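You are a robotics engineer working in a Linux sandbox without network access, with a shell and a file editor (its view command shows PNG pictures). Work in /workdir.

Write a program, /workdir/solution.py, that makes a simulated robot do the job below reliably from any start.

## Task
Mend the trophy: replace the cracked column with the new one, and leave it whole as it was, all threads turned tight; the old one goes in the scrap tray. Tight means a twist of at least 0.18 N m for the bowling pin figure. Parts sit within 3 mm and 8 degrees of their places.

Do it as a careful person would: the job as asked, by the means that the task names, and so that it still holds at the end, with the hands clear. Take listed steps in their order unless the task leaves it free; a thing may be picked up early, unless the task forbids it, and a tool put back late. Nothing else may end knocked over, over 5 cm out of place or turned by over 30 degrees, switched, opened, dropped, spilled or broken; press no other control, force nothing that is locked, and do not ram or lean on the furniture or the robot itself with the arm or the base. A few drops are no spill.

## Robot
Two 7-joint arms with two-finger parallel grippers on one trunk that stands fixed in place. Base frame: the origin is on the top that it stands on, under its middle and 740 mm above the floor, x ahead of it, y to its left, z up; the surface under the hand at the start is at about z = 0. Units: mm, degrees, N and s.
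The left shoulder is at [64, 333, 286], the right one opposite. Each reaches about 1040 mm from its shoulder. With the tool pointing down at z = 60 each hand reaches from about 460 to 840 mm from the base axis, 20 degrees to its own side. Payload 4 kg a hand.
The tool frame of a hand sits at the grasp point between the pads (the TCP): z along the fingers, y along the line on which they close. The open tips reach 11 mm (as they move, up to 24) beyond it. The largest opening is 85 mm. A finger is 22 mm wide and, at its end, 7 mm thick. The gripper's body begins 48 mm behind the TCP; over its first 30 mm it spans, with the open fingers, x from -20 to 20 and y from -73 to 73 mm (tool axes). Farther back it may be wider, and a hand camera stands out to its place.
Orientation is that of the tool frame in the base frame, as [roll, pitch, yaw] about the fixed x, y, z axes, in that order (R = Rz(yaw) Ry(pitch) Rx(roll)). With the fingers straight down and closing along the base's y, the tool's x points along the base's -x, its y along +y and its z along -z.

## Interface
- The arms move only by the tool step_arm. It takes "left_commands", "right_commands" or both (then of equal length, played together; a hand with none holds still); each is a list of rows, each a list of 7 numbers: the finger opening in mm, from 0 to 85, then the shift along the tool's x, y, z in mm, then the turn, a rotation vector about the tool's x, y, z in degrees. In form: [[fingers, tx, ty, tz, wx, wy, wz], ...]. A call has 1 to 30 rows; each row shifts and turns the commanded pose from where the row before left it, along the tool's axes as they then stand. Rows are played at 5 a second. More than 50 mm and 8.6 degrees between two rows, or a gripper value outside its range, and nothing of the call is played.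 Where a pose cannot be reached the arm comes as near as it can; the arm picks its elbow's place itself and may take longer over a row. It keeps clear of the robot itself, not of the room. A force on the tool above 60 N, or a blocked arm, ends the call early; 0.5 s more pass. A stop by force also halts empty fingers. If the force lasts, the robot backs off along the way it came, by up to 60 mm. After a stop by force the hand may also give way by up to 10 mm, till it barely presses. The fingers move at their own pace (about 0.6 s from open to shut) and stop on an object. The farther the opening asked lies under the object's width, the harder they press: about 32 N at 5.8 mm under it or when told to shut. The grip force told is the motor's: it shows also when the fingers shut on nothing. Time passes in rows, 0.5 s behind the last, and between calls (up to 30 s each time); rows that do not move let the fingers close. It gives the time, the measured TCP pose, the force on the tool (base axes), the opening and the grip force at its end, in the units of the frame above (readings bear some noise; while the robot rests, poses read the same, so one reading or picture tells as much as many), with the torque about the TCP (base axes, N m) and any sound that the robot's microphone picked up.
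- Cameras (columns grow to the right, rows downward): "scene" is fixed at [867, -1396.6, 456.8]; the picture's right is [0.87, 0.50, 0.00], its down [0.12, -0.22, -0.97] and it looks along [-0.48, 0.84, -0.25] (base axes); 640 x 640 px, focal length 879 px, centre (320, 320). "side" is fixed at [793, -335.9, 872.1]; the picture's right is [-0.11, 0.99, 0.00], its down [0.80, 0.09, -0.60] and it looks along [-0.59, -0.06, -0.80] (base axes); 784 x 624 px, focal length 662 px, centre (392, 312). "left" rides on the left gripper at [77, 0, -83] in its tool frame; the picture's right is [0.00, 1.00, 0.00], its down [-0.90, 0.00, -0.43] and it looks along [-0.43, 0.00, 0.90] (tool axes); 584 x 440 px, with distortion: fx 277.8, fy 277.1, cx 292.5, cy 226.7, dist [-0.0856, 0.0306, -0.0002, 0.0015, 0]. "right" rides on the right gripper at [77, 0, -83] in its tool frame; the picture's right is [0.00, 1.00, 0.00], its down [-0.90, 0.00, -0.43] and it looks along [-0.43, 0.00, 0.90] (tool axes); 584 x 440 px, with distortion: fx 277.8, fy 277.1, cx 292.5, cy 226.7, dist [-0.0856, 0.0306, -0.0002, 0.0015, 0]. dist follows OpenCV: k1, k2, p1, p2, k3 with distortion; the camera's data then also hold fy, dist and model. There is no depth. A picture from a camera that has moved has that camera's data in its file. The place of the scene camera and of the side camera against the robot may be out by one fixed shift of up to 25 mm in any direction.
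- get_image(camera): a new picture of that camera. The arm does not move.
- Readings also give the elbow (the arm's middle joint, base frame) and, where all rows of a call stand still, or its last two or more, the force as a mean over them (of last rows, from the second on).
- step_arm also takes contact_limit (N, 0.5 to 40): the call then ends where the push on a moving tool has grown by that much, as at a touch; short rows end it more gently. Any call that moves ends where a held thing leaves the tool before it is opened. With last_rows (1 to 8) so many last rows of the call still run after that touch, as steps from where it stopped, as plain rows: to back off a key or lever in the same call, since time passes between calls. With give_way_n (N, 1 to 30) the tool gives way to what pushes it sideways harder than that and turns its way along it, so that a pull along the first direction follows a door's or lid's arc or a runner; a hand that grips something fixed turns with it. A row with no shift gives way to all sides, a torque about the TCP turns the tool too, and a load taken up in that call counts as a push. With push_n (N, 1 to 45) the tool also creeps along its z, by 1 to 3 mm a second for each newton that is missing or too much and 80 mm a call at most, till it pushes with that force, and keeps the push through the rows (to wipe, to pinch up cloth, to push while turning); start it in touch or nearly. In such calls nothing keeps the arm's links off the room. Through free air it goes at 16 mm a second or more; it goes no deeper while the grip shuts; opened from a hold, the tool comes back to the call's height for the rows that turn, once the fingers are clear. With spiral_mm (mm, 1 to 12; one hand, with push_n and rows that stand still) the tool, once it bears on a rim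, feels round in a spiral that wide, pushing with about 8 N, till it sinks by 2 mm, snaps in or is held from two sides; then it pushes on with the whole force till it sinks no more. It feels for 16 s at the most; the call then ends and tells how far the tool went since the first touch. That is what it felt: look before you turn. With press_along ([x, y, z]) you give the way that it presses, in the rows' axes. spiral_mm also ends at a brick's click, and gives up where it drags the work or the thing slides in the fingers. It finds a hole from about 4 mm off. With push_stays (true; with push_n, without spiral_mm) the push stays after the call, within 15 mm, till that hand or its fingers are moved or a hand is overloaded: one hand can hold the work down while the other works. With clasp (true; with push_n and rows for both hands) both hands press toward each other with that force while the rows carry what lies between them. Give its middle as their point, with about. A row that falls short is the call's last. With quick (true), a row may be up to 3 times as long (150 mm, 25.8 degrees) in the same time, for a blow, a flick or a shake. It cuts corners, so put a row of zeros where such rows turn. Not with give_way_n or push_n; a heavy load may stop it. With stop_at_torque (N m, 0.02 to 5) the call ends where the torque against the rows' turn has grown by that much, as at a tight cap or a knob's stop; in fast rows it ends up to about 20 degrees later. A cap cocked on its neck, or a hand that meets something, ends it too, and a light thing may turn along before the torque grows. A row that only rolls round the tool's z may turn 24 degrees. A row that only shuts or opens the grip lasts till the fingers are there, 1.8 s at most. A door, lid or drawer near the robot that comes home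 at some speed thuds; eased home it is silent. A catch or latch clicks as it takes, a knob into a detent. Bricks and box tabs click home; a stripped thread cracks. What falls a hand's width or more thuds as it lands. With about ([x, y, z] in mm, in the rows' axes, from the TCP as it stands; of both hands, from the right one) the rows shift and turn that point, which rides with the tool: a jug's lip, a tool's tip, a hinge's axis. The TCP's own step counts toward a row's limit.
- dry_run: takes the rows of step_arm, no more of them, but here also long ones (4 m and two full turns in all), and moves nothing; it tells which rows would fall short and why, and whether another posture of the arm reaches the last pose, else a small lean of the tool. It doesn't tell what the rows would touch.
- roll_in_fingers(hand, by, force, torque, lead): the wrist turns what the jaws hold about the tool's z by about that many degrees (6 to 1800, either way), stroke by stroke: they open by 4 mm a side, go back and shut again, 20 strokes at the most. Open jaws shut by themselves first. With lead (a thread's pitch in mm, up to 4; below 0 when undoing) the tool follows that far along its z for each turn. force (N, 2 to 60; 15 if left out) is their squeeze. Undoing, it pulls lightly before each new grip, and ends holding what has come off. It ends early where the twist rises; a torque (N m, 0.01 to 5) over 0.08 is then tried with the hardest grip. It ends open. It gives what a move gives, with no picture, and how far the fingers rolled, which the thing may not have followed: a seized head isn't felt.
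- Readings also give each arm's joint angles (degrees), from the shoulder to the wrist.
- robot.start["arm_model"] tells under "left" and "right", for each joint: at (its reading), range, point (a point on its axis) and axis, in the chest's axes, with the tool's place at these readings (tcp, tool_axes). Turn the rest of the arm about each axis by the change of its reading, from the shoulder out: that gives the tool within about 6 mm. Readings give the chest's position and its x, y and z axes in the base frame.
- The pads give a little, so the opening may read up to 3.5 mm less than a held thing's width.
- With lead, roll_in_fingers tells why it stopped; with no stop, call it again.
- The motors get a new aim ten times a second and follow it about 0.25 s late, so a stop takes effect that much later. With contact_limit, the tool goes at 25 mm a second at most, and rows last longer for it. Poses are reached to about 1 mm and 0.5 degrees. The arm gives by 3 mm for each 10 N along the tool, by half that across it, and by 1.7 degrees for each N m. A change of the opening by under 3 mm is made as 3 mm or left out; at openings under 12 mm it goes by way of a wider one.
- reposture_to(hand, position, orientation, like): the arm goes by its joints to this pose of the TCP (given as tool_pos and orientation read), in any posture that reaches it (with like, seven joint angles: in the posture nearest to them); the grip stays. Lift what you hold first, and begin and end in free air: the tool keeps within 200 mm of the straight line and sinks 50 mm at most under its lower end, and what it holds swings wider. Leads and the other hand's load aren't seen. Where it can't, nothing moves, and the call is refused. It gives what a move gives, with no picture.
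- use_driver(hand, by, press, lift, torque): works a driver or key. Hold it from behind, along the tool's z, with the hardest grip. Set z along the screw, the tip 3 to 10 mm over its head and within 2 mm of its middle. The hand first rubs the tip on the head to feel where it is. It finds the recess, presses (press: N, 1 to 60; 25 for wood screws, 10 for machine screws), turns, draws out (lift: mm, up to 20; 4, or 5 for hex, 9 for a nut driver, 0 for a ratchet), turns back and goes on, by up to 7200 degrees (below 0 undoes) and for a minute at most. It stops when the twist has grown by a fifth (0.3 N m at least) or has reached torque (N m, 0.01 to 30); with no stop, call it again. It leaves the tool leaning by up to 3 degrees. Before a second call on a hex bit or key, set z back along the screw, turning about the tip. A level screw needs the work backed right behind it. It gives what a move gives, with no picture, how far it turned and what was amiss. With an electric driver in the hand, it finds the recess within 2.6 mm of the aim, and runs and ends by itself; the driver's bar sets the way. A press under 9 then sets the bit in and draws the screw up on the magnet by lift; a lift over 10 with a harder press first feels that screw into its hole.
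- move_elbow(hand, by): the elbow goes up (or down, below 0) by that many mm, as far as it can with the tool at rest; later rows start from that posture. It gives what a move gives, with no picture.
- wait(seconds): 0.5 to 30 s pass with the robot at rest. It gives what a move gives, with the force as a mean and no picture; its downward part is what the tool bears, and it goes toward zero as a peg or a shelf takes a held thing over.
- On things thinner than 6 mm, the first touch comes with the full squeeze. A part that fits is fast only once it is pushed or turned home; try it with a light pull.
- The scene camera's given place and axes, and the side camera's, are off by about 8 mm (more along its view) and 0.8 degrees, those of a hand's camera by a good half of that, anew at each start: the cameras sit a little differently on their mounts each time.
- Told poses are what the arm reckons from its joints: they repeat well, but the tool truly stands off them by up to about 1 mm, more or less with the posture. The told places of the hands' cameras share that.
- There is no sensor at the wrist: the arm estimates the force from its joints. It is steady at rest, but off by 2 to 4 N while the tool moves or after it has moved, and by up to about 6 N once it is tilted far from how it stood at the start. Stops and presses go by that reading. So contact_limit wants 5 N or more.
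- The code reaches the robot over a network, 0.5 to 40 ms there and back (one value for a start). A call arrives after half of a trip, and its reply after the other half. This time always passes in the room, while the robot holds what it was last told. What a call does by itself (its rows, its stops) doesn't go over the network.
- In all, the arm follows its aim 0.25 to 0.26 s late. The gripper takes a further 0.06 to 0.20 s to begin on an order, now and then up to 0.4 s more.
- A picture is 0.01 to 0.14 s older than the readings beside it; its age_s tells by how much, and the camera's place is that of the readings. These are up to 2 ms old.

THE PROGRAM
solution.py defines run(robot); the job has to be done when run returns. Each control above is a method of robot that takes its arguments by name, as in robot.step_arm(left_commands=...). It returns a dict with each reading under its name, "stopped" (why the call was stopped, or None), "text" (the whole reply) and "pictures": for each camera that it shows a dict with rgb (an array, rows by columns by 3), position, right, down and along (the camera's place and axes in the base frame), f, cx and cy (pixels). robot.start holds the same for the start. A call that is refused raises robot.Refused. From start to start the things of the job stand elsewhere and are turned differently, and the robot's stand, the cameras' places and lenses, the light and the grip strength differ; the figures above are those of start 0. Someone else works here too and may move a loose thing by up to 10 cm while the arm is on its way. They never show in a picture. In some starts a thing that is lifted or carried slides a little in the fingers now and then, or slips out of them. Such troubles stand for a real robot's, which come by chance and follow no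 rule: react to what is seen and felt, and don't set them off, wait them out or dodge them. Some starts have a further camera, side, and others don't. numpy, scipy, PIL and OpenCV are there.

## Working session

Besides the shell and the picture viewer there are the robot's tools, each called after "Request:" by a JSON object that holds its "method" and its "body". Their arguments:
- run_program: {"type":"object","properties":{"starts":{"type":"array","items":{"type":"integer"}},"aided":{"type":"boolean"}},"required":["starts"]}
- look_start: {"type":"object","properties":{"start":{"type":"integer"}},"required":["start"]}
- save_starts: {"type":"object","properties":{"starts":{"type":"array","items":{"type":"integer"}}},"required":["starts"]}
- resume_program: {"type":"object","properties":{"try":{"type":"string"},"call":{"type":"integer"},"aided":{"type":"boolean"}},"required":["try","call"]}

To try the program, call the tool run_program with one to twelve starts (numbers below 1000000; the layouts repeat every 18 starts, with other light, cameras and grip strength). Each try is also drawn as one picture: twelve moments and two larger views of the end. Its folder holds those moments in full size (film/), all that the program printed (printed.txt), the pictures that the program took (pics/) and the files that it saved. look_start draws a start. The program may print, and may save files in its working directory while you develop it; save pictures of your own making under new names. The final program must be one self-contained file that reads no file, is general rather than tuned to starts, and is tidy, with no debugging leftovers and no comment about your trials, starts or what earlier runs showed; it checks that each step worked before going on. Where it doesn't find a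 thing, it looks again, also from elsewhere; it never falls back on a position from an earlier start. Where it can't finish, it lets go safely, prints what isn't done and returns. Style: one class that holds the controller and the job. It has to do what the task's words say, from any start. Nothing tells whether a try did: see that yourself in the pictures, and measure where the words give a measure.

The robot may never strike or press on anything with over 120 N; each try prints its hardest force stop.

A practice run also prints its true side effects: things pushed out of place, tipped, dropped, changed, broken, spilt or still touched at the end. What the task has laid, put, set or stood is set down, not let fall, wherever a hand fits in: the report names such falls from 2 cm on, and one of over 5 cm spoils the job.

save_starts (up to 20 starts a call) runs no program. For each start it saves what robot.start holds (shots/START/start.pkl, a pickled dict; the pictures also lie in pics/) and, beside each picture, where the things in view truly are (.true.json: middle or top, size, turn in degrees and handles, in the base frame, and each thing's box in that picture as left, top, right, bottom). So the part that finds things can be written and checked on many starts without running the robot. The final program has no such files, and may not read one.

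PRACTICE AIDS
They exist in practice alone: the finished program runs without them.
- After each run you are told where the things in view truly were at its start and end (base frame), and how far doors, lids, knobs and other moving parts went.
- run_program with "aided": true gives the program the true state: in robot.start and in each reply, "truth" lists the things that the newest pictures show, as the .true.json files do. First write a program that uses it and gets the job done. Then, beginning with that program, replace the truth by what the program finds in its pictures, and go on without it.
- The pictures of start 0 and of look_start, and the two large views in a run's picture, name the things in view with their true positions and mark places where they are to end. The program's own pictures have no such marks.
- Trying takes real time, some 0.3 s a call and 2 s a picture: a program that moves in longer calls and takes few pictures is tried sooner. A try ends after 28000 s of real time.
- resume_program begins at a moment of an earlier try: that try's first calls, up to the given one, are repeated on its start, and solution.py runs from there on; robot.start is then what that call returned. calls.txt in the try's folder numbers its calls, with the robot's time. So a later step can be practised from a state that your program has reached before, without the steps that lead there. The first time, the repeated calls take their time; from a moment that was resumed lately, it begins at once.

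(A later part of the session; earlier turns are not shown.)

```bash
cd /workdir && cat parts/10_head.py parts/20_body.py parts/30_things.py
```

```text
"""Mend the bowling trophy: swap its cracked column for the new one.

The figure is unscrewed; figure, riser and tier are lifted off the rod and set aside; the cracked
column goes into the scrap tray; the new column, tier and riser go over the rod, and the figure is
screwed tight.

Units are mm, degrees, N and N m. A pose is a 4 x 4 matrix in the base frame; a thing's own frame
sits in the middle of its foot. A hand's *state* is (bearing, radius, height, spin, tilt): its TCP in
cylinder coordinates round its own arm, the heading of its camera side against that bearing, and
the lean of its fingers toward the camera side.
"""
import heapq
from collections import namedtuple
from contextlib import suppress

import cv2
import numpy as np
from scipy.spatial.transform import Rotation

HANDS = ("left", "right")
UP = np.array([0.0, 0.0, 1.0])

# ------------------------------------------------------------------------------------- geometry


def frame(position=(0, 0, 0), yaw=0.0, pitch=0.0, roll=0.0):
    """Pose, or array of poses, from a position and angles about the fixed x, y, z axes."""
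    angles = np.stack(np.broadcast_arrays(roll, pitch, yaw), -1)
    shape = np.broadcast_shapes(angles.shape[:-1], np.shape(position)[:-1])
    pose = np.broadcast_to(np.eye(4), shape + (4, 4)).copy()
    turn = Rotation.from_euler("xyz", angles.reshape(-1, 3), degrees=True).as_matrix()
    pose[..., :3, :3] = turn.reshape(angles.shape[:-1] + (3, 3))
    pose[..., :3, 3] = position
    return pose


def nudge(step):
    """Pose from a shift and a rotation vector."""
    pose = np.eye(4)
    pose[:3, :3] = Rotation.from_rotvec(step[3:], degrees=True).as_matrix()
    pose[:3, 3] = step[:3]
    return pose


def step_between(a, b):
    """Shift and rotation vector that lead from pose a to pose b, in the axes of a."""
    change = np.linalg.inv(a) @ b
    turn = Rotation.from_matrix(change[..., :3, :3]).as_rotvec(degrees=True)
    return np.concatenate([change[..., :3, 3], turn], -1)


def apply(pose, points):
    return np.asarray(points, float) @ np.swapaxes(pose[..., :3, :3], -1, -2) + pose[..., None, :3, 3]


def shifted(pose, shift):
    pose = pose.copy()
    pose[..., :3, 3] += shift
    return pose


def dot(a, b):
    return np.einsum("...i,...i", a, b)


def length(vectors):
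    return np.sqrt(dot(vectors, vectors))


def wrap(angle, period=360):
    return (angle + period / 2) % period - period / 2


def heading(vector):
    return np.degrees(np.arctan2(vector[..., 1], vector[..., 0]))


def direction(angle):
    angle = np.radians(angle)
    return np.stack([np.cos(angle), np.sin(angle), 0 * angle], -1)


def lean(pose):
    """Angle between a thing's axis and the vertical."""
    return np.degrees(np.arccos(np.clip(pose[2, 2], -1, 1)))


def grid(*axes):
    return np.stack(np.meshgrid(*axes, indexing="ij"), -1).reshape(-1, len(axes)).astype(float)


def chain(start, end, radius, count):
    """Balls (x, y, z, radius) along a line, or along each of an array of lines."""
    centres = np.moveaxis(np.linspace(np.asarray(start, float), np.asarray(end, float), count), 0, -2)
    return np.concatenate([centres, np.full(centres.shape[:-1] + (1,), float(radius))], -1)


def carried(pose, balls):
    centres = apply(pose, balls[:, :3])
    return np.concatenate([centres, np.broadcast_to(balls[:, 3:], centres.shape[:-1] + (1,))], -1)


def gap_between(a, b):
    """Least distance between two sets of balls, for each leading index."""
    squares = (a[..., :3] ** 2).sum(-1)[..., :, None] + (b[..., :3] ** 2).sum(-1)[..., None, :]
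    squares = squares - 2 * a[..., :3] @ np.swapaxes(b[..., :3], -1, -2)
    return (np.sqrt(np.maximum(squares, 0)) - a[..., :, None, 3] - b[..., None, :, 3]).min((-1, -2))


def block_distance(points, pose, half, is_round):
    """Signed distance of points from a box, or from a cylinder round the pose's z."""
    local = np.abs((points - pose[:3, 3]) @ pose[:3, :3])
    if is_round:
        excess = np.stack([np.hypot(local[..., 0], local[..., 1]) - half[0], local[..., 2] - half[2]], -1)
    else:
        excess = local - half
    return length(np.maximum(excess, 0)) + np.minimum(excess.max(-1), 0)


# ------------------------------------------------------------------------------------ the robot

UPPER_ARM, FOREARM, WRIST_TO_TCP = 420.8, 314.3, 309.5
SPIN_LIMIT = 130            # beyond this the arm swings its elbow to spare the last joint
ROBOT_MARGIN = 16           # the arm refuses to come nearer to the robot itself
WALL_MARGIN = 35

MAST = np.vstack([[[0, 0, 15, 52], [0, 0, 65, 45]], chain([40, 0, 112], [-80, 0, 112], 30, 5),
                  chain([0, 0, 130], [-155, 0, 690], 21, 24), chain([-155, 0, 690], [-150, 0, 850], 26, 6),
                  chain([-110, -50, 845], [-110, 50, 845], 55, 3)])
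HAND_BODY = np.vstack([chain([0, 0, -250], [0, 0, -105], 42, 5), chain([52, -30, -150], [52, 30, -150], 20, 3),
                       [[55, 0, -100, 14], [80, 0, -90, 21], [-48, 0, -100, 24]],
                       chain([0, -45, -72], [0, 45, -72], 24, 4)])


def finger_reach(opening):
    """How far the finger tips stand beyond the TCP at an opening."""
    return 11 + np.sqrt(57.15 ** 2 - (opening / 2 - 5) ** 2) - 43.1


def hand_balls(opening):
    tip, side = finger_reach(opening), opening / 2
    finger = [[x, side + 4, tip - z, 5] for x in (-6, 6) for z in (5, 14, 23)]
    finger += [[0, side + 11, tip - 38, 15], [0, side / 2 + 34, tip - 58, 17]]
    return np.vstack([HAND_BODY, finger, np.array(finger) * [1, -1, 1, 1]])


def pedestal_balls(shoulder):
    return np.vstack([chain(shoulder * [1, 1, 0] + 20 * UP, shoulder - 45 * UP, 47, 7), [[*shoulder, 50]]])


def arm_balls(shoulder, elbow, wrist, bearing):
    """The moving links: first two balls of the shoulder, then the upper arm, elbow, forearm and wrist."""
    across = direction(bearing + 90)
    return np.concatenate([chain(shoulder - 24 * across, shoulder + 24 * across, 48, 2),
                           chain(shoulder + (elbow - shoulder) / 8, elbow, 48, 8),
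                           chain(elbow - 25 * across, elbow + 25 * across, 48, 2),
                           chain(elbow + (wrist - elbow) / 6, wrist, 43, 6),
                           chain(wrist - 25 * across, wrist + 25 * across, 38, 2)], -2)


def posture(shoulder, poses):
    """Elbow-up posture for tool poses: the arm's balls, its elbow, its joints, and the degrees they can spare."""
    wrist = poses[..., :3, 3] - WRIST_TO_TCP * poses[..., :3, 2]
    out = wrist - shoulder
    bearing, span = heading(out), length(out)

    def corner(a, b, c):
        return np.degrees(np.arccos(np.clip((a * a + b * b - c * c) / (2 * a * b), -1, 1)))

    bend = 180 - corner(UPPER_ARM, FOREARM, span)
    rise = np.degrees(np.arccos(out[..., 2] / span)) - corner(UPPER_ARM, span, FOREARM)
    elbow = shoulder + UPPER_ARM * frame(yaw=bearing, pitch=rise)[..., :3, 2]
    turn = np.swapaxes(frame(yaw=bearing, pitch=rise + bend)[..., :3, :3], -1, -2) @ poses[..., :3, :3] * [-1, -1, 1]
    twist = heading(turn[..., :2, 2])
    flex = np.degrees(np.arccos(np.clip(turn[..., 2, 2], -1, 1)))
    roll = heading(turn[..., 2, :2] * [-1, 1])
    spare = np.min([165 - abs(bearing), (bend - 12) / 2, 3 * (143 - bend), 110 - abs(twist), flex - 15, 114 - flex,
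                    2 * (SPIN_LIMIT + 3 - abs(roll))], 0)
    joints = np.stack([bearing, rise, 0 * rise, bend, -twist, flex, -roll], -1)
    return arm_balls(shoulder, elbow, wrist, bearing), elbow, joints, spare


# ----------------------------------------------------------------------------------- the things

ROD_TOP, ROD_SHOULDER, RING_TOP, TRAY_FLOOR = 173.0, 155.7, 42.0, 4.0
THREAD_PITCH, THREAD_TURNS = 1.0, 6.0
TIGHT, TWIST_DOUBT = 0.18, 0.13     # the twist asked for, and how far one reading of it may be out
PRESS = 1.5                 # the hand sinks by this for a stroke, to keep the base from turning along
TOUCH = 6                   # the least push that the arm feels for sure

# name: (width where it is gripped, height)
PARTS = {"figure": (27.0, 92.0), "riser": (40.0, 28.0), "tier": (56.0, 16.0),
         "cracked column": (42.0, 75.0), "new column": (42.0, 75.0)}
SEATS = {"figure": 161.0, "riser": 133.0, "tier": 117.0, "cracked column": RING_TOP, "new column": RING_TOP}
WHOLE = ["new column", "tier", "riser", "figure"]      # what the rod is to bear, from below

# name: the turn about its axis after which a thing that is not round looks the same again
PERIODS = {"leaflet": 360, "tray": 180, "base": 90, "tier": 90}
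# name: the ways in which a part may come to rest, standing and lying
RESTS = {name: [np.eye(4), frame(position, pitch=pitch)] for name, position, pitch in (
    ("figure", [-35, 0, 18.8], 98.3), ("riser", [-14, 0, 20], 90),
    ("cracked column", [-37.5, 0, 21], 90), ("new column", [-37.5, 0, 21], 90))}

LEAFLET_BOARD = frame([0, -96, 0], roll=-30)

# name: [(pose of a block's middle, half sizes, round or not)]
BLOCKS = {
    "base": [(frame([0, 0, 17]), (52.5, 52.5, 17), False), (frame([0, 0, 38]), (27, 27, 4), True),
             (frame([0, 0, 104]), (3, 3, 69), True)],
    "tray": [(frame([0, 0, 17.5]), (70, 60, 17.5), False)],
    "leaflet": [(LEAFLET_BOARD @ frame([0, 55, 153]), (210, 55, 153), False)],
    "figure": [(frame([0, 0, 46]), (17, 17, 46), True)],
    "riser": [(frame([0, 0, 14]), (20, 20, 14), True)],
    "tier": [(frame([0, 0, 8]), (28, 28, 8), False)],
    "cracked column": [(frame([0, 0, 37.5]), (22, 22, 37.5), True)],
    "new column": [(frame([0, 0, 37.5]), (22, 22, 37.5), True)],
}


def load_balls(name):
    """Balls that cover a part."""
    _, (radius, _, half_height), is_round = BLOCKS[name][0]
    if is_round:
        inset = min(radius / 2, half_height)
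        return chain([0, 0, inset], [0, 0, 2 * half_height - inset], radius + 2, 4)
    return np.c_[grid([-19, 0, 19], [-19, 0, 19], [half_height]), np.full(9, 13)]


def symmetries(name):
    """The turns about its axis that leave a thing as it is."""
    return frame(yaw=np.arange(0, 360, PERIODS.get(name, 15)))


def opening_for(name):
    return PARTS[name][0] + 18


def grips_deep(name, tilt):
    """The rod must pass the palm, so a column is held deep only by a hand that leans enough."""
    return not name.endswith("column") or abs(tilt) >= 30


def upright_grasp(name, tilt):
    """Pose of the tool in the frame of a standing part, with the camera toward the part's x."""
    if name == "figure":
        height, inset = (38, 7) if tilt else (42, 15.4)
    elif name.endswith("column"):
        height, inset = (56, 15) if grips_deep(name, tilt) else (70.5, 7)
    else:
        height, inset = 10 + 0.15 * abs(tilt), 7
    return frame([0, 0, height], 0, -tilt, 180) @ frame([0, 0, inset - finger_reach(PARTS[name][0])])


Hold = namedtuple("Hold", "hand grasp merit")
Plan = namedtuple("Plan", "hand grasp place where")
```

```bash
cd /workdir && cat parts/40_vision.py parts/60_perception.py
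```

```text
# --------------------------------------------------------------------------------------- vision

WHITE, GOLD, BLUE, RED, GREEN = range(5)
FOUND, SURE = 0.65, 0.92    # merits of a match: the share of its edges borne out plus the contrast of its colours

ROUND = direction(np.arange(0, 360, 11.25))[:, :2]
SQUARE = np.array([[1.0, 1], [-1, 1], [-1, -1], [1, -1]])
TRAY_RIM = np.vstack([corner * [60, 50] + 10 * direction(90 * k + np.arange(0, 91, 30))[:, :2]
                      for k, corner in enumerate(SQUARE)]) / 70

# A solid is a cross-section scaled along a profile of (radius, height), from the foot's middle to the top's.
Solid = namedtuple("Solid", "colour section profile pose", defaults=[np.eye(4)])
Edges = namedtuple("Edges", "point stretch normals sharp colour")
View = namedtuple("View", "pose lens rgb tints robot")
Fit = namedtuple("Fit", "pose mount found sought")       # with the pixels of edge that were found and sought
Match = namedtuple("Match", "merit pose")
Table = namedtuple("Table", "points from_edge from_things")

COLUMN = [Solid(BLUE, ROUND, [(0, 0), (21, 0), (21, 75), (3.5, 75), (3.5, 60)]),
          Solid(GOLD, ROUND, [(20.9, 1.8), (21.3, 1.8), (21.3, 8.3), (20.9, 8.3)]),
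          Solid(GOLD, ROUND, [(20.9, 67), (21.3, 67), (21.3, 73.2), (20.9, 73.2)])]
SOLIDS = {
    "base": [Solid(WHITE, SQUARE, [(0, 0), (52.3, 0), (52.3, 34), (0, 34)]),
             Solid(GOLD, ROUND, [(0, 34), (27, 34), (27, 38.6), (22, 42), (0, 42)]),
             Solid(WHITE, ROUND[::2], [(2.9, 42), (2.9, 172), (2.1, 173), (0, 173)])],
    "tray": [Solid(RED, TRAY_RIM, [(0, 0), (69, 0), (69.5, 35), (66.5, 35), (65, 4), (0, 4)])],
    "leaflet": [Solid(WHITE, SQUARE * [1, 0.005], [(0, 0), (210, 0), (210, 306), (0, 306)], LEAFLET_BOARD),
                Solid(WHITE, SQUARE * [1, 0.455], [(0, 0), (210, 0), (210, 1), (0, 1)])],
    "tier": [Solid(WHITE, SQUARE, [(0, 0), (27.9, 0), (27.9, 16), (3.5, 16), (3.5, 0)])],
    "riser": [Solid(GOLD, ROUND, [(0, 0), (19.9, 0), (20, 7), (19.4, 13.8), (15.9, 21.4), (12.2, 28),
                                  (3.5, 28), (3.5, 10)])],
    "figure": [Solid(GOLD, ROUND, [(0, 0), (16.9, 0), (16.9, 14), (15, 17.4), (7.4, 17.4), (11, 26), (12.7, 36),
                                   (12.4, 44), (9.9, 53.7), (6.1, 62.7), (4.9, 70.8), (5.9, 78), (6.8, 84),
                                   (5.6, 89), (3.4, 91.4), (0, 92)])],
    "cracked column": COLUMN, "new column": COLUMN,
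}


def unit(vectors):
    return vectors / length(vectors)[..., None]


def ramp(values, low, high):
    return np.clip((values - low) / (high - low), 0, 1)


def solid_edges(solid):
    """Points along the convex edges of a solid's mesh, each with the normals of the two faces that meet there."""
    radii, heights = np.array(solid.profile, float).T
    corners = np.dstack([radii[:, None, None] * solid.section, heights[:, None] + np.zeros(len(solid.section))])
    corners = apply(solid.pose, corners)
    onward = np.roll(corners, -1, 1)
    normals = unit(np.cross(onward[:-1] - corners[1:], onward[1:] - corners[:-1]))
    rims = np.stack([corners[1:-1], onward[1:-1] - corners[1:-1], normals[1:], normals[:-1]], -2)
    ribs = np.stack([corners[:-1], corners[1:] - corners[:-1], np.roll(normals, 1, 1), normals], -2)
    edges = np.vstack([rims.reshape(-1, 4, 3), ribs.reshape(-1, 4, 3)])
    edges = edges[(np.cross(edges[:, 2], edges[:, 3]) * edges[:, 1]).sum(-1) > 1e-3]
    counts = np.ceil(length(edges[:, 1]) / (2.5 + radii.max() / 15)).astype(int)
    share = np.concatenate([(np.arange(count) + 0.5) / count for count in counts])[:, None]
    start, span, one, other = np.moveaxis(np.repeat(edges, counts, 0), 1, 0)
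    return Edges(start + share * span, span / np.repeat(counts, counts)[:, None], np.stack([one, other], 1),
                 (one * other).sum(-1) < 0.75, np.full(len(share), solid.colour))


def edges_of(solids):
    return Edges(*map(np.concatenate, zip(*map(solid_edges, solids))))


def within(solid, points):
    """Which points lie well inside a solid."""
    local = apply(np.linalg.inv(solid.pose), points)
    radii, heights = np.array(solid.profile, float).T
    outer = slice(heights.argmax() + 1)
    radius = np.interp(local[..., 2], heights[outer], radii[outer])
    flat = abs(local[..., :2]) / solid.section.max(0)
    spread = flat.max(-1) if len(solid.section) == 4 else length(flat)
    return (spread < radius - 0.7) & (local[..., 2] > heights[0] + 0.3) & (local[..., 2] < heights.max() - 0.3)


def project(view, points):
    """Pixel coordinates of points; those outside the picture are not a number."""
    fx, fy, cx, cy, k1, k2, p1, p2, k3 = view.lens
    x, y, z = np.moveaxis((points - view.pose[:3, 3]) @ view.pose[:3, :3], -1, 0)
    x, y = x / np.maximum(z, 1), y / np.maximum(z, 1)
    square = x * x + y * y
    gain = 1 + square * (k1 + square * (k2 + square * k3))
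    column = cx + fx * (x * gain + 2 * p1 * x * y + p2 * (square + 2 * x * x))
    row = cy + fy * (y * gain + 2 * p2 * x * y + p1 * (square + 2 * y * y))
    height, width = view.rgb.shape[:2]
    inside = (z > 10) & (column > 1) & (column < width - 2) & (row > 1) & (row < height - 2)
    return np.where(inside[..., None], np.stack([column, row], -1), np.nan)


def tint_at(view, points, colour):
    """How much the picture has a colour at some points; not a number where it does not show them."""
    pixels = project(view, points)
    column, row = np.moveaxis(np.nan_to_num(pixels + 0.5).astype(int), -1, 0)
    return view.tints[row, column, colour] + 0 * pixels[..., 0]


def tints_of(rgb):
    """How white, gold, blue, red and green each pixel is, judged against the table's green."""
    logs = np.log(cv2.GaussianBlur(rgb, (0, 0), 0.8) + 4)
    red, light, blue = logs[..., 0] - logs[..., 1], logs[..., 1], logs[..., 2] - logs[..., 1]
    table = (abs(red + blue + 0.33) < 0.18) & (abs(red - blue - 0.13) < 0.25) & (light > 4)
    red, light, blue = (plane - np.median(np.append(plane[table], usual))
                        for plane, usual in ((red, -0.07), (light, 4.9), (blue, -0.2)))
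    gold, bluish, reddish = ramp(-blue, 0.12, 0.35), ramp(blue - red, 0.15, 0.4), ramp(red, 0.35, 0.55)
    plain = (1 - gold) * (1 - bluish) * (1 - reddish) * ramp(light, -0.9, -0.6)
    pale = ramp(red + np.maximum(blue, 0) / 2, 0.07, 0.14)
    return np.dstack([plain * pale, gold, bluish, reddish * (1 - gold), plain * (1 - pale)])


def outline(view, edges, poses, creases=False):
    """The edge points that a view shows of a thing at each of some poses, unless something hides them.

    Gives the index of the pose and of the point, its place, the way outward across the picture (as long as
    one pixel), the length of edge that it stands for in pixels, and whether it is on the silhouette.
    """
    eyes = (np.linalg.inv(poses) @ view.pose[:, 3])[:, :3]
    one, other = (eyes @ normals.T > dot(normals, edges.point) for normals in np.moveaxis(edges.normals, 1, 0))
    which, index = np.nonzero((one != other) | (creases & edges.sharp & one))
    sight = eyes[which] - edges.point[index]
    across = np.cross(edges.stretch[index], unit(sight))
    pixel = length(sight) / view.lens[0]
    outward = unit(across) * np.copysign(pixel, dot(across, edges.normals.sum(1)[index]))[:, None]
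    points, outward = (dot(poses[which, :3, :3], vectors[:, None]) for vectors in (edges.point[index], outward))
    return which, index, points + poses[which, :3, 3], outward, length(across) / pixel, (one != other)[which, index]


def contrast(views, edges, poses, reach):
    """How well a thing's colours stand out along its outline at each pose, `reach` mm to either side."""
    gain, total = np.zeros((2, len(poses)))
    for view in views:
        for first in range(0, len(poses), 200):
            which, index, points, outward, size, _ = outline(view, edges, poses[first:first + 200])
            inner, outer = (tint_at(view, points + side * unit(outward), edges.colour[index]) for side in (-reach, reach))
            gain += np.bincount(first + which, np.nan_to_num(size * (inner - outer)), len(poses))
            total += np.bincount(first + which, size * np.isfinite(inner - outer), len(poses))
    return gain / (total + 0.3 * total.max(initial=0) + 1)


def best_poses(views, solids, poses, step, turn):
    """Of poses that are `step` mm and `turn` degrees apart, the few that suit the colours best, narrowed down."""
    edges, chosen = edges_of(solids), []
    middles = np.array([apply(solid.pose, [[0, 0, np.mean(solid.profile, 0)[1]]])[0] for solid in solids])
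    points, colours = apply(poses, middles), [solid.colour for solid in solids]
    hints = np.array([tint_at(view, points, colours) - tint_at(view, points, GREEN) for view in views])
    hints = np.nansum(hints, (0, 2)) / (np.isfinite(hints).sum((0, 2)) + 1)
    order = np.argsort(-hints)[:9_000_000 // len(edges.point)]
    poses = poses[order[hints[order] > 0]]
    scores = contrast(views, Edges(*(field[::3] for field in edges)), poses, 0.7 * step)
    while len(chosen) < 4 + step / 5 and scores.max(initial=0) > 0.03:
        best = poses[scores.argmax()]
        scores[(length(poses[:, :3, 3] - best[:3, 3]) < 2 * step) & (dot(poses[:, :3, 1], best[:3, 1]) > 0.5)] = 0
        for share in (1 / 2, 1 / 4, 1 / 8)[:int(np.log2(step / 2))]:
            near = varied(best, share * step * np.array([0, -1, 1]), share * np.unique([0, -turn, turn]))
            best = near[contrast(views, edges, near, max(share * step, 5)).argmax()]
        chosen.append(best)
    return chosen


def varied(pose, shifts, turns):
    """A pose shifted along the table and turned about the vertical in all the ways given."""
    steps = grid(shifts, shifts, turns)
    return frame(pose[:3, 3] + steps * [1, 1, 0], steps[:, 2]) @ shifted(pose, -pose[:3, 3])


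def hidden(view, points, solids):
    """Which points lie behind the robot or behind one of some solids."""
    way = unit(view.pose[:3, 3] - points)
    distance = length(view.pose[:3, 3] - points)[:, None]
    along = np.clip(((view.robot[:, :3] - points[:, None]) * way[:, None]).sum(-1), 0, distance)
    behind = (length(points[:, None] + along[..., None] * way[:, None] - view.robot[:, :3]) < view.robot[:, 3]).any(1)
    rays = points[:, None] + np.minimum(np.r_[1.5, 3:270:4], distance)[..., None] * way[:, None]
    for solid in solids:
        behind |= within(solid, rays).any(1)
    return behind


def find_edges(view, points, outward, colours, border, reach):
    """Seek the picture's edge within `reach` pixels across each point: its offset, and how clear it is."""
    offsets = np.arange(-reach - 2, reach + 2.1, 0.5)
    line = points[:, None] + offsets[:, None] * outward[:, None]
    pixels = np.nan_to_num(project(view, line)).astype(np.float32)
    rgb = cv2.remap(view.rgb, pixels, None, cv2.INTER_LINEAR)
    slope = length(rgb[:, 5:-3] - rgb[:, 3:-5]) / (rgb[:, 4:-4].mean(-1) + 60)
    tint = np.nan_to_num(tint_at(view, line, colours[:, None]))
    merit = slope * (0.3 + np.maximum(tint[:, :-8] - tint[:, 8:], 0) * border[:, None])
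    merit *= np.exp(-(offsets[4:-4] / reach) ** 2 / 2)
    peaks = (slope[:, 1:-1] >= slope[:, :-2]) & (slope[:, 1:-1] > slope[:, 2:])
    best = (merit[:, 1:-1] * peaks).argmax(1)
    before, peak, after = np.take_along_axis(slope, best[:, None] + np.arange(3), 1).T
    shift = np.clip((before - after) / np.minimum(before - 2 * peak + after, -1e-6) / 4, -0.25, 0.25)
    return offsets[best + 5] + shift, ramp(peak, 0.03, 0.12) * peaks.any(1)


def moved(solids, pose):
    return [solid._replace(pose=pose @ solid.pose) for solid in solids]


def support(*fits):
    return sum(fit.found for fit in fits) / (sum(fit.sought for fit in fits) + 30)


def finest(matches):
    return max(matches, key=lambda match: match.merit, default=Match(0, np.eye(4)))


def fit_edges(views, solids, pose, doubt, screens, reach=6, mount_doubt=(0,) * 6):
    """Move a thing, and with `mount_doubt` the camera, until its edges lie on those of the pictures.

    `doubt` is how far it may be out in each shift and turn.
    """
    edges, start, mount = edges_of(solids), pose, np.eye(4)
    scale = np.r_[doubt, mount_doubt] * np.tile([1, 1, 1] + [np.radians(1)] * 3, 2)
    for reach in (reach, reach, max(reach / 2, 3), 3, 2, 2):
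        rows, offsets, weights, sizes = [], [], [], []
        for view in views:
            view = view._replace(pose=view.pose @ mount)
            _, index, points, outward, size, border = outline(view, edges, pose[None], reach <= 3)
            shown = np.isfinite(project(view, points + (reach + 2) * outward) + project(view, points - (reach + 2) * outward))[:, 0]
            shown[shown] = ~hidden(view, points[shown], screens + moved(solids, pose))
            if shown.any():
                points, outward, size = points[shown], outward[shown], np.minimum(size[shown], 4)
                offset, clear = find_edges(view, points, outward, edges.colour[index[shown]], border[shown], reach)
                per_mm = outward / length(outward)[:, None] ** 2
                rows.append(np.hstack([sign * vectors @ body[:3, :3] for sign, body in ((1, pose), (-1, view.pose))
                                       for vectors in (per_mm, np.cross(points - body[:3, 3], per_mm))]))
                offsets, weights, sizes = offsets + [offset], weights + [clear * size], sizes + [size]
        if not rows:
            return Fit(start, np.eye(4), 0, 0)
        rows, offsets, weights = np.vstack(rows) * scale, np.concatenate(offsets), np.concatenate(weights)
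        so_far = np.r_[step_between(start, pose), step_between(np.eye(4), mount)] / np.maximum(np.r_[doubt, mount_doubt], 1e-6)
        step = np.zeros(12)
        for spread in np.geomspace(reach / 2, max(reach / 6, 0.5), 6):
            weighted = rows.T * weights / (1 + ((offsets - rows @ step) / spread) ** 2) ** 2 / 12
            step = np.linalg.solve(weighted @ rows + np.eye(12), weighted @ offsets - so_far)
        change = step * np.r_[doubt, mount_doubt]
        pose, mount = pose @ nudge(change[:6]), mount @ nudge(change[6:])
    return Fit(pose, mount, weights @ (abs(offsets - rows @ step) < 0.9), np.concatenate(sizes).sum())



    # ------------------------------------------------------------------------------- perception

    def view(self, hand):
        picture = self.call("get_image", camera=hand)["pictures"][hand]
        pose = np.eye(4)
        pose[:3] = np.c_[picture["right"], picture["down"], picture["along"], picture["position"]]
        lens = (picture["f"], picture.get("fy", picture["f"]), picture["cx"], picture["cy"], *picture.get("dist", [0] * 5))
        rgb = picture["rgb"].astype(np.float32)
        fingers = carried(self.tool(hand), hand_balls(self.sense(hand, "finger_gap"))[len(HAND_BODY):])
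        robot = np.vstack([self.fixtures, fingers, self.balls_now(self.other(hand))])
        return View(pose @ self.mount.get(hand, np.eye(4)), lens, rgb, tints_of(rgb), robot)

    def group(self, name):
        """A thing and what rides on it."""
        return [name] + self.stack * (name == "base")

    def solids(self, name):
        own = np.linalg.inv(self.things[name])
        return [solid for part in self.group(name) for solid in moved(SOLIDS[part], own @ self.things[part])]

    def screens(self, name):
        """The solids that may hide some of a thing."""
        poses = {**self.standing(), **{part: self.tool(hand) @ pose for hand, (part, pose) in self.load.items()}}
        return [solid for other, pose in poses.items() if other not in self.group(name) + ["tray", "leaflet"]
                for solid in moved(SOLIDS[other], pose)]

    def record(self, name, pose):
        """Note where a thing is; of the turns that look alike, the one nearest to its last."""
        alike = pose @ symmetries(name)
        change = alike[dot(alike[:, :3, 0], self.things[name][:3, 0]).argmax()] @ np.linalg.inv(self.things[name])
        for part in self.group(name):
            self.things[part] = change @ self.things[part]
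        self.lost.discard(name)

    def weigh(self, name, views, start):
        """Fit a thing to each view from a first guess, keeping it on its level."""
        ground, screens = frame(start[:3, 3]), self.screens(name)
        solids = moved(self.solids(name), np.linalg.inv(ground) @ start)
        edges, fits, colours = edges_of(solids), [], []
        for view in views:
            near = varied(ground, [0, -10, 10] if len(views) > 1 else [0], [0])
            near = near[contrast([view], edges, near, 7).argmax()]
            fits.append(fit_edges([view], solids, near, (5, 5, 3 if len(views) > 1 else 1, 0, 0, 5), screens))
            colours.append(contrast([view], edges, fits[-1].pose[None], 4)[0])
        colour = np.average(colours, 0, [fit.sought + 1e-3 for fit in fits])
        mean = np.average([step_between(ground, fit.pose) for fit in fits], 0, [fit.found + 1e-3 for fit in fits])
        pose = ground @ nudge(mean * [1, 1, 0, 1, 1, 1]) @ np.linalg.inv(ground) @ start
        return Match((support(*fits) + colour) * (colour > 0.05), pose)

    def match(self, name, views, guesses):
        """The best of some guesses, or a better pose close by."""
        best = finest(self.weigh(name, views, guess) for guess in guesses)
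        turn = 7 * (name in PERIODS or lean(best.pose) > 45)
        near = varied(best.pose, [-8, 0, 8], np.unique(turn * np.arange(-6, 7)))
        near = [best.pose] + best_poses(views, self.solids(name), near, 8, turn)
        return finest([best] + [self.weigh(name, views, guess) for guess in near])

    def accept(self, name, match):
        if match.merit > FOUND:
            self.record(name, match.pose)
        return match.merit > FOUND

    def guesses(self, name, views, rest=np.eye(4), radius=np.inf):
        """The likeliest poses of a thing that rests in some way within a radius of its last place."""
        step, turn = (40, 12) if name == "leaflet" else (20 if name in ("tray", "base") and radius > 200 else 10, 18)
        period = 360 if abs(rest[2, 2]) < 0.5 else PERIODS.get(name, 0)
        points = self.table.points
        points = points[~(points % step).any(1) & (length((points - self.things[name][:3, 3])[:, :2]) < radius)]
        points = points + TRAY_FLOOR * UP * (name in PARTS) * self.in_tray(points)[:, None]
        poses = (frame(points[:, None], np.arange(0, max(period, 1), turn)) @ rest).reshape(-1, 4, 4)
        free = self.room(carried(poses @ BLOCKS[name][0][0], np.zeros((1, 4))), self.group(name) + ["tray"]) > 5
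        return best_poses(views, self.solids(name), poses[free], step, turn * (period > 0))

    def search_near(self, name, views):
        """Seek a thing where it should be, and then as far as someone may have moved it."""
        expected = self.things[name]
        best = self.match(name, views, [expected])
        if best.merit < SURE:
            rest = min(RESTS.get(name, [np.eye(4)]), key=lambda rest: abs(lean(rest) - lean(expected)))
            best = finest([best, self.match(name, views, self.guesses(name, views, rest, 130))])
        return self.accept(name, best)

    def search_all(self, name, views, radius):
        """Seek a thing that may have fallen: standing, lying or back on the rod."""
        guesses = [guess for rest in RESTS.get(name, [np.eye(4)]) for guess in self.guesses(name, views, rest, radius)]
        if name in PARTS and SEATS[name] == RING_TOP + sum(PARTS[part][1] for part in self.stack):
            guesses += list(self.seat(name) @ frame(yaw=np.arange(0, PERIODS.get(name, 1), 10)))
        found = self.accept(name, self.match(name, views, guesses))
        if found and name in PARTS and self.things[name][2, 3] > RING_TOP - 1:
            self.things[name][:3, 3] = self.seat(name)[:3, 3]
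            self.stack.append(name)
        return found

    def look(self, hand, name):
        """Find a thing anew in the hand's picture, and note as lost whatever has left its place."""
        view = self.view(hand)
        name = "base" if name in self.stack else name
        if not self.search_near(name, [view]):
            self.lost.add(name)
        elif name == "base" and "tier" in self.stack:
            fit = fit_edges([view], SOLIDS["tier"], self.things["tier"], (1, 1, 1, 0, 0, 2), self.screens("tier"))
            if support(fit) > 0.4:
                self.things["tier"] = frame(self.seat("tier")[:3, 3], heading(fit.pose[:3, 0]))
        for other, pose in self.standing().items():
            axis = apply(pose, np.outer([0.5, 1, 1.5], BLOCKS[other][0][0][:3, 3]))
            if other not in self.stack + ["leaflet"] and tint_at(view, axis, GREEN).min() > 0.8:
                self.lost.add(other)

    def look_at_load(self, hand):
        """Measure how the load has slid and tipped in the fingers."""
        name, held = self.load[hand]
        view, screens, tool = self.view(hand), self.screens(name), self.tool(hand)
        fit = max((fit_edges([view], moved(SOLIDS[name], held), shifted(tool, slid * UP), (3, 1, 4, 2, 3, 1), screens)
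                   for slid in range(4, -21, -4)), key=support)
        if support(fit) > 0.3:
            self.load[hand] = (name, np.linalg.inv(tool) @ fit.pose @ held)

    def look_round(self, hand, position, spins):
        """Pictures from a position, with the camera turned several ways as far as there is room."""
        state = self.states_of(hand, frame(position, roll=180))
        poses = self.poses_of(hand, [[*state[:3], spin, 0] for spin in sorted(spins, reverse=bool(self.state(hand)[3] > 0))])
        if self.wall is not None:
            self.make_way(hand, poses)
        views = []
        for pose in poses[self.slack(hand, poses, load=self.load.get(hand), margin=15) > 3]:
            self.travel(hand, pose)
            views.append(self.view(hand))
        return views

    def post(self, hand, height=470):
        """A position high up and close to the mast, where no wall can be."""
        return [260, 0.42 * self.shoulder[hand][1], height]

    def map_table(self, views):
        """Find the green top, and which of it is bare."""
        axis = np.arange(-1400, 1401, 10)
        points = grid(axis, axis, [0])
        green = np.any([tint_at(view, points, GREEN) > 0.5 for view in views], 0).reshape(len(axis), -1)
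        green = cv2.morphologyEx(green.astype(np.uint8), cv2.MORPH_OPEN, np.ones((5, 5), np.uint8))
        if not green.any():
            raise RuntimeError("the table is not to be seen")
        labels = cv2.connectedComponents(green)[1]
        green = (labels == np.bincount(labels[labels > 0]).argmax()).astype(np.uint8)
        top = cv2.fillConvexPoly(0 * green, cv2.convexHull(cv2.findNonZero(green)), 1)
        from_edge, from_things = (10 * cv2.distanceTransform(mask, cv2.DIST_L2, 5)[top > 0] for mask in (top, green))
        self.table = Table(points[top.ravel() > 0], from_edge, from_things)

    def find_wall(self):
        """The wall runs along that long edge of the table to which the leaflet has its back."""
        corners = cv2.boxPoints(cv2.minAreaRect(self.table.points[:, :2].astype(np.float32)))
        along = max(corners[1:3] - corners[:2], key=length)
        normal = direction(heading(along) + 90)
        normal *= -np.sign(normal @ self.things["leaflet"][:3, 1])
        self.wall = (normal, (self.table.points @ normal).min() - 5)

    def survey(self):
        """Draw both hands back to their posts, and from there find the table and all that is on it."""
        for hand in sorted(HANDS, key=lambda hand: abs(self.tool(hand)[1, 3])):
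            state = self.states_of(hand, frame(self.post(hand), roll=180))
            self.travel(hand, self.poses_of(hand, [*state[:3], np.clip(self.state(hand)[3], -120, 120), 0]))
            self.untwist(hand)
        for height, spins in ((470, (-120, 0, 120)), (550, (-120, -60, 0, 60, 120))):
            views = [view for hand in HANDS for view in self.look_round(hand, self.post(hand, height), spins)]
            self.map_table(views)
            for name in ("tray", "base", "leaflet", "new column"):
                if name in self.lost:
                    self.accept(name, self.match(name, views, self.guesses(name, views)))
            if not self.lost:
                break
        if "leaflet" in self.lost:
            raise RuntimeError("the leaflet, which tells where the wall is, is not to be seen")
        self.find_wall()

    def calibrate(self, hand):
        """Find how a hand's camera sits on its mount, from pictures of the trophy taken all round, far and near."""
        views, mount = [], np.eye(4)
        for height, doubt in ((330, 4), (235 if "figure" in self.stack else 200, 3)):
            views += self.look_round(hand, self.things["base"][:3, 3] + height * UP, (-110, 0, 110))
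            seen = [view._replace(pose=view.pose @ mount) for view in views]
            places = [self.things["base"][:3, 3] for view in seen[:3] if self.search_near("base", [view])]
            if not places:
                self.lost.add("base")
                raise Setback("the base is not where it was")
            start = frame(np.mean(places, 0), heading(self.things["base"][:3, 0]))
            fit = fit_edges(seen, self.solids("base"), start, (5, 5, 0, 0, 0, 3), self.screens("base"), 11,
                            (doubt, doubt, 1.3 * doubt, 0.5, 0.5, 0.5))
            if support(fit) < 0.45:
                raise Setback(f"the pictures of the {hand} camera do not agree")
            self.record("base", fit.pose)
            mount = mount @ fit.mount
        self.mount[hand] = mount

    def find_lost(self, name):
        """Look for what has left its place: from over that place, from higher up, and then from both posts."""
        first, second = self.working, self.other(self.working)
        place = self.things[name][:3, 3] * [1, 1, 0]
        for hand, position, radius in ((first, place + (400 if name == "base" else 330) * UP, 250), (first, place + 470 * UP, 500),
                                       (first, self.post(first), np.inf), (second, self.post(second), np.inf)):
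            views = self.look_round(hand, position, (-110, 0, 110))
            if views and self.search_all(name, views, radius):
                return
        raise RuntimeError(f"the {name} is nowhere to be seen")
```

```bash
cd /workdir && cat parts/50_control.py
```

```text
class Setback(RuntimeError):
    """A step went wrong in a way that may be made good by looking again and trying anew."""


class TrophyMender:
    """Drives both arms, keeps track of the things on the table, and does the job."""

    def __init__(self, robot):
        self.robot = robot
        self.reading = robot.start
        self.random = np.random.default_rng(0)
        chest = np.array(robot.start["chest position"])
        self.shoulder, self.first_joint_sense = {}, {}
        for hand in HANDS:
            model = robot.start["arm_model"][hand]
            self.shoulder[hand] = chest + [*model["point"][0][:2], model["point"][1][2]]
            self.first_joint_sense[hand] = np.sign(model["axis"][0][2])
        self.opening = dict.fromkeys(HANDS, 85.0)
        self.aim = {hand: self.tool(hand) for hand in HANDS}     # the commanded poses
        self.fixtures = np.vstack([MAST] + [pedestal_balls(self.shoulder[hand]) for hand in HANDS])
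        self.stack = ["cracked column", "tier", "riser", "figure"]      # what is on the rod
        self.things = {name: frame([0, 0, SEATS[name] if name in self.stack else 0]) for name in BLOCKS}
        self.load = {}              # hand: (name, pose of the part in the tool frame)
        self.lost = set(BLOCKS) - set(self.stack)       # things that have to be searched for
        self.wall = None            # (normal toward the robot, offset)
        self.table = None
        self.mount = {}             # hand: correction to the told pose of its camera
        self.working = HANDS[0]     # the hand that was used last
        self.turns_out = 0.0        # how far the figure has been turned off its seat
        self.tight = True

    # --------------------------------------------------------------------------------- readings

    def call(self, control, **arguments):
        try:
            reply = getattr(self.robot, control)(**arguments)
        except self.robot.Refused as refusal:
            raise Setback(f"{control} was refused ({refusal})") from refusal
        if "clock" in reply:
            self.reading = reply
        return reply

    def sense(self, hand, name):
        return np.array(self.reading[f"{hand}_{name}"])

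    def tool(self, hand):
        return frame(self.sense(hand, "tool_pos"), *self.sense(hand, "orientation")[::-1])

    @staticmethod
    def other(hand):
        return HANDS[1 - HANDS.index(hand)]

    def poses_of(self, hand, states):
        bearing, radius, height, spin, tilt = np.moveaxis(np.asarray(states, float), -1, 0)
        position = self.shoulder[hand] * [1, 1, 0] + direction(bearing) * radius[..., None] + height[..., None] * UP
        return frame(position, bearing + spin, -tilt, 180)

    def states_of(self, hand, poses):
        out = poses[..., :3, 3] - self.shoulder[hand] * [1, 1, 0]
        yaw = heading(poses[..., :3, 1]) + 90
        tilt = np.degrees(np.arctan2(poses[..., 2, 0], -poses[..., 2, 2]))
        return np.stack([heading(out), length(out[..., :2]), out[..., 2], wrap(yaw - heading(out)), tilt], -1)

    def state(self, hand):
        """The hand's state, with its spin counted the way that its last joint is wound."""
        state = self.states_of(hand, self.tool(hand))
        wound = self.first_joint_sense[hand] * self.sense(hand, "joint angles")[6]
        state[3] = wound + wrap(state[3] - wound)
        return state

    # -------------------------------------------------------------------------------- clearance

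    def balls_now(self, hand):
        tool, shoulder = self.tool(hand), self.shoulder[hand]
        bearing = self.first_joint_sense[hand] * self.sense(hand, "joint angles")[0]
        arm = arm_balls(shoulder, self.sense(hand, "elbow"), tool[:3, 3] - WRIST_TO_TCP * tool[:3, 2], bearing)
        return np.vstack([arm, carried(tool, hand_balls(self.opening[hand]))])

    def balls_at(self, hand, poses):
        return np.concatenate([posture(self.shoulder[hand], poses)[0], carried(poses, hand_balls(85))], -2)

    def standing(self):
        """The poses of the things that are neither lifted nor lost."""
        gone = [name for name, _ in self.load.values()] + [part for name in self.lost for part in self.group(name)]
        return {name: pose for name, pose in self.things.items() if name not in gone}

    def room(self, balls, skip=()):
        """Least distance from the things on the table, for each set of balls."""
        least = np.full(balls.shape[:-2], np.inf)
        for name, pose in self.standing().items():
            if name not in skip:
                for middle, half, is_round in BLOCKS[name]:
                    distance = block_distance(balls[..., :3], pose @ middle, np.array(half), is_round)
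                    least = np.minimum(least, (distance - balls[..., 3]).min(-1))
        return least

    def slack(self, hand, poses, opening=85.0, load=None, skip=(), avoid=None, margin=5.0):
        """How much a hand can spare at each pose: in reach, from the robot, the wall and the things.

        The other arm counts as it stands, unless `avoid` gives the balls to take in its stead.
        """
        shoulder = self.shoulder[hand]
        arm, _, _, spare = posture(shoulder, poses)
        gripper = carried(poses, hand_balls(85))
        end = carried(poses, hand_balls(opening))
        spare = np.where((end[..., 2] - end[..., 3]).min(-1) < 0, -1, 2 * spare)
        if load is not None:
            held = carried(poses @ load[1], load_balls(load[0]))
            end, gripper = np.concatenate([end, held], -2), np.concatenate([gripper, held], -2)
        avoid = self.balls_now(self.other(hand)) if avoid is None else avoid
        fixed = np.vstack([MAST, pedestal_balls(self.shoulder[self.other(hand)]), avoid])
        moving = np.concatenate([arm, gripper], -2)
        robot = np.min([gap_between(moving, fixed), gap_between(gripper, pedestal_balls(shoulder)),
                        gap_between(gripper, arm[..., :8, :])], 0)
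        least = [spare, robot - ROBOT_MARGIN, self.room(end, skip) - margin, self.room(arm[..., 10:, :]) - 25]
        if self.wall is not None:
            normal, offset = self.wall
            least.append((moving[..., :3] @ normal - offset - moving[..., 3]).min(-1) - WALL_MARGIN)
        return np.min(least, 0)

    # ----------------------------------------------------------------------------------- motion

    def rows(self, hand, poses):
        steps = step_between(np.concatenate([self.aim[hand][None], poses[:-1]]), poses)
        return np.c_[np.full(len(steps), self.opening[hand]), steps].tolist()

    def play(self, hand, rows, **limits):
        """Play rows; returns why they were stopped, or None."""
        for first in range(0, len(rows), 30):
            stopped = self.call("step_arm", **{f"{hand}_commands": rows[first:first + 30]}, **limits)["stopped"]
            self.follow(hand, rows[first:first + 30], stopped)
            if hand in self.load and ("left the tool" in (stopped or "") or self.sense(hand, "finger_gap") < 8.5):
                self.note_slip(hand)
            if stopped:
                return stopped
        return None

    def note_slip(self, hand):
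        name, held = self.load.pop(hand)
        self.things[name] = self.tool(hand) @ held
        self.stack = [part for part in self.stack if part != name]
        self.lost.add(name)
        self.set_fingers(hand, opening_for(name))
        raise Setback(f"the {name} has slipped out of the {hand} hand")

    def follow(self, hand, rows, stopped):
        """Keep count of the commanded pose. Each move ends a little off it, so readings are only blended in."""
        aim = self.aim[hand]
        for row in rows:
            aim = aim @ nudge(np.array(row[1:]))
        if stopped or self.miss(hand, aim) > 3:
            self.aim[hand] = self.tool(hand)
        elif np.any(np.array(rows)[:, 1:]):
            self.aim[hand] = aim @ nudge(0.25 * step_between(aim, self.tool(hand)))

    def miss(self, hand, pose):
        """How far the hand is from a pose; a degree counts as 3 mm."""
        step = step_between(self.tool(hand), pose)
        return max(length(step[:3]), 3 * length(step[3:]))

    def slide(self, hand, pose, pace=25.0, **limits):
        """Go straight to a pose, by `pace` mm a row; returns why the move was stopped, or None."""
        start = self.aim[hand]
        step = step_between(start, pose)
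        count = int(max(length(step[:3]) / pace, length(step[3:]) / 8)) + 1
        poses = np.array([start @ nudge(step * (row + 1) / count) for row in range(count)])
        stopped = self.play(hand, self.rows(hand, poses), **limits)
        if not stopped and self.miss(hand, pose) > 6:
            raise Setback(f"the {hand} hand fell short of its aim")
        return stopped

    def settle(self, hand, pose):
        if length(step_between(self.aim[hand], pose) * [1, 1, 0.5, 2, 2, 1]) > 0.7:
            self.slide(hand, pose)

    def set_fingers(self, hand, opening):
        self.opening[hand] = float(opening)
        self.play(hand, [[self.opening[hand], 0, 0, 0, 0, 0, 0]])

    def sample_leg(self, hand, a, b, pace):
        """States from a (left out) to b, about `pace` mm of any part of the hand apart."""
        change = abs(b - a)
        sweep = np.radians(change[0]) * (max(a[1], b[1]) + 100) + length(change[1:3]) + 1.7 * change[3] + 4 * change[4]
        return np.linspace(a, b, int(sweep / pace) + 2)[1:]

    def route(self, hand, goal, tries):
        """States of a free way to the goal, or None; later tries keep farther off and use more way points."""
        start, load = self.state(hand), self.load.get(hand)
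        opening = PARTS[load[0]][0] if load else self.opening[hand]

        def slack(states):
            return self.slack(hand, self.poses_of(hand, states), opening, load, margin=22) - 4 - 5 * (tries % 3)

        def effort(a, b):
            change = abs(b - a)
            return 30 + max(np.hypot(np.radians(change[0]) * (a[1] + b[1]) / 2, length(change[1:3])),
                            4 * change[3], 5 * change[4]) + change[2] / 4

        nodes = []
        for height in max(start[2], goal[2]) + np.array([0, 40, 90, 150, 220, 300]):
            for state in (start, goal, (start + goal) / 2):
                nodes += [[*state[:2], height, *state[3:]], [state[0], np.clip(state[1], 300, 560), height, *state[3:]]]
            nodes += [[*start[:2], height, *goal[3:]], [*goal[:2], height, *start[3:]]]
        low, high = min(start[0], goal[0]) - 40, max(start[0], goal[0]) + 40
        nodes = np.vstack([nodes, self.random.uniform([low, 200, 150, -120, -25], [high, 650, 560, 120, 25],
                                                      (120 * (1 + tries), 5))])
        nodes = np.vstack([start, goal, nodes[slack(nodes) >= 0]])
        floor = np.minimum(slack(nodes), 1) - 1.5
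        queue, came_from = [(0.0, 0.0, 0, 0)], {}
        for _ in range(2500):
            if not queue:
                break
            _, cost, node, parent = heapq.heappop(queue)
            if node in came_from:
                continue
            if node != parent:
                leg = self.sample_leg(hand, nodes[parent], nodes[node], 15)
                ramp = np.arange(1, len(leg) + 1)
                allowed = np.minimum(np.minimum(floor[parent] + 0.3 * ramp, floor[node] + 0.3 * ramp[::-1] - 0.3), -0.5)
                if (slack(leg) < allowed).any():
                    continue
            came_from[node] = parent
            if node == 1:
                way = [1]
                while way[0] != 0:
                    way.insert(0, came_from[way[0]])
                return nodes[way]
            for onward in range(1, len(nodes)):
                if onward not in came_from:
                    so_far = cost + effort(nodes[node], nodes[onward])
                    heapq.heappush(queue, (so_far + 1.5 * effort(nodes[onward], goal), so_far, onward, node))
        return None

    def leg_poses(self, hand, a, b, pace):
        """One pose for each row of a leg, eased in and out."""
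        dense = self.poses_of(hand, np.linspace(a, b, 41))
        steps = step_between(dense[:-1], dense[1:])
        rows = 40 * max(length(steps[:, :3]).max() / pace, length(steps[:, 3:]).max() / 8.0)
        speeds = np.r_[0.5, np.ones(max(int(np.ceil(rows)) - 1, 0)), 0.5]
        return self.poses_of(hand, a + np.outer(np.cumsum(speeds) / speeds.sum(), b - a))

    def travel(self, hand, pose):
        """Bring the hand to a pose in free air, round whatever is in the way."""
        goal = self.states_of(hand, pose)
        pose = self.poses_of(hand, goal)
        for tries in range(6):
            way = self.route(hand, goal, tries)
            if way is None:
                continue
            pace = 30 if hand in self.load else 45
            poses = np.concatenate([self.leg_poses(hand, a, b, pace) for a, b in zip(way[:-1], way[1:])])
            coarse = poses[::-1][::len(poses) // 30 + 1][::-1]
            if "fall short" in self.call("dry_run", **{f"{hand}_commands": self.rows(hand, coarse)})["text"]:
                self.raise_elbow(hand)
                continue
            stopped = self.play(hand, self.rows(hand, poses))
            if stopped:
                raise Setback(f"the {hand} hand was stopped on its way ({stopped})")
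            if self.miss(hand, pose) < 6:
                self.raise_elbow(hand)
                return
        raise Setback(f"the {hand} hand finds no free way")

    def raise_elbow(self, hand):
        """Bring an elbow that has swung aside back to where the plans expect it."""
        elbow = posture(self.shoulder[hand], self.tool(hand))[1]
        if length(elbow - self.sense(hand, "elbow")) > 90:
            self.call("move_elbow", hand=hand, by=float(elbow[2] - self.sense(hand, "elbow")[2] + 10))

    def untwist(self, hand):
        """Bring an arm whose hand is high in free air into the posture that the plans expect."""
        if abs(self.sense(hand, "joint angles")[2]) > 20:
            joints = posture(self.shoulder[hand], self.tool(hand))[2]
            joints[::2] *= self.first_joint_sense[hand]
            with suppress(Setback):
                self.call("reposture_to", hand=hand, position=self.sense(hand, "tool_pos").tolist(),
                          orientation=self.sense(hand, "orientation").tolist(), like=joints.tolist())
            self.aim[hand] = self.tool(hand)

    def make_way(self, hand, poses):
        """Park the other arm clear of this hand at the given poses, and of the way between them."""
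        idle = self.other(hand)
        states = self.states_of(hand, poses)
        states = np.vstack([self.sample_leg(hand, a, b, 120) for a, b in zip(np.vstack([self.state(hand), states]), states)])
        swept = self.balls_at(hand, self.poses_of(hand, np.vstack([states, states + [0, 0, 100, 0, 0]]))).reshape(-1, 4)
        exact = self.balls_at(hand, poses).reshape(-1, 4)

        def merit(balls):
            return np.minimum(gap_between(balls, exact), 30) * 4 + np.minimum(gap_between(balls[..., 5:, :], swept), 70)

        spots = grid(np.arange(-150, 151, 15), [260, 400, 520], [400, 560], [0], [0])
        spots = spots[self.slack(idle, self.poses_of(idle, spots), margin=40) > 5]
        merits = np.array([merit(balls) for balls in self.balls_at(idle, self.poses_of(idle, spots))])
        gain = merits - merit(self.balls_now(idle))
        order = np.argsort(0.1 * abs(spots[:, 0] - self.state(idle)[0]) - gain)
        for best in order[gain[order] > 20][:8]:
            if self.route(idle, spots[best], 0) is not None:
                self.travel(idle, self.poses_of(idle, spots[best]))
                break
```

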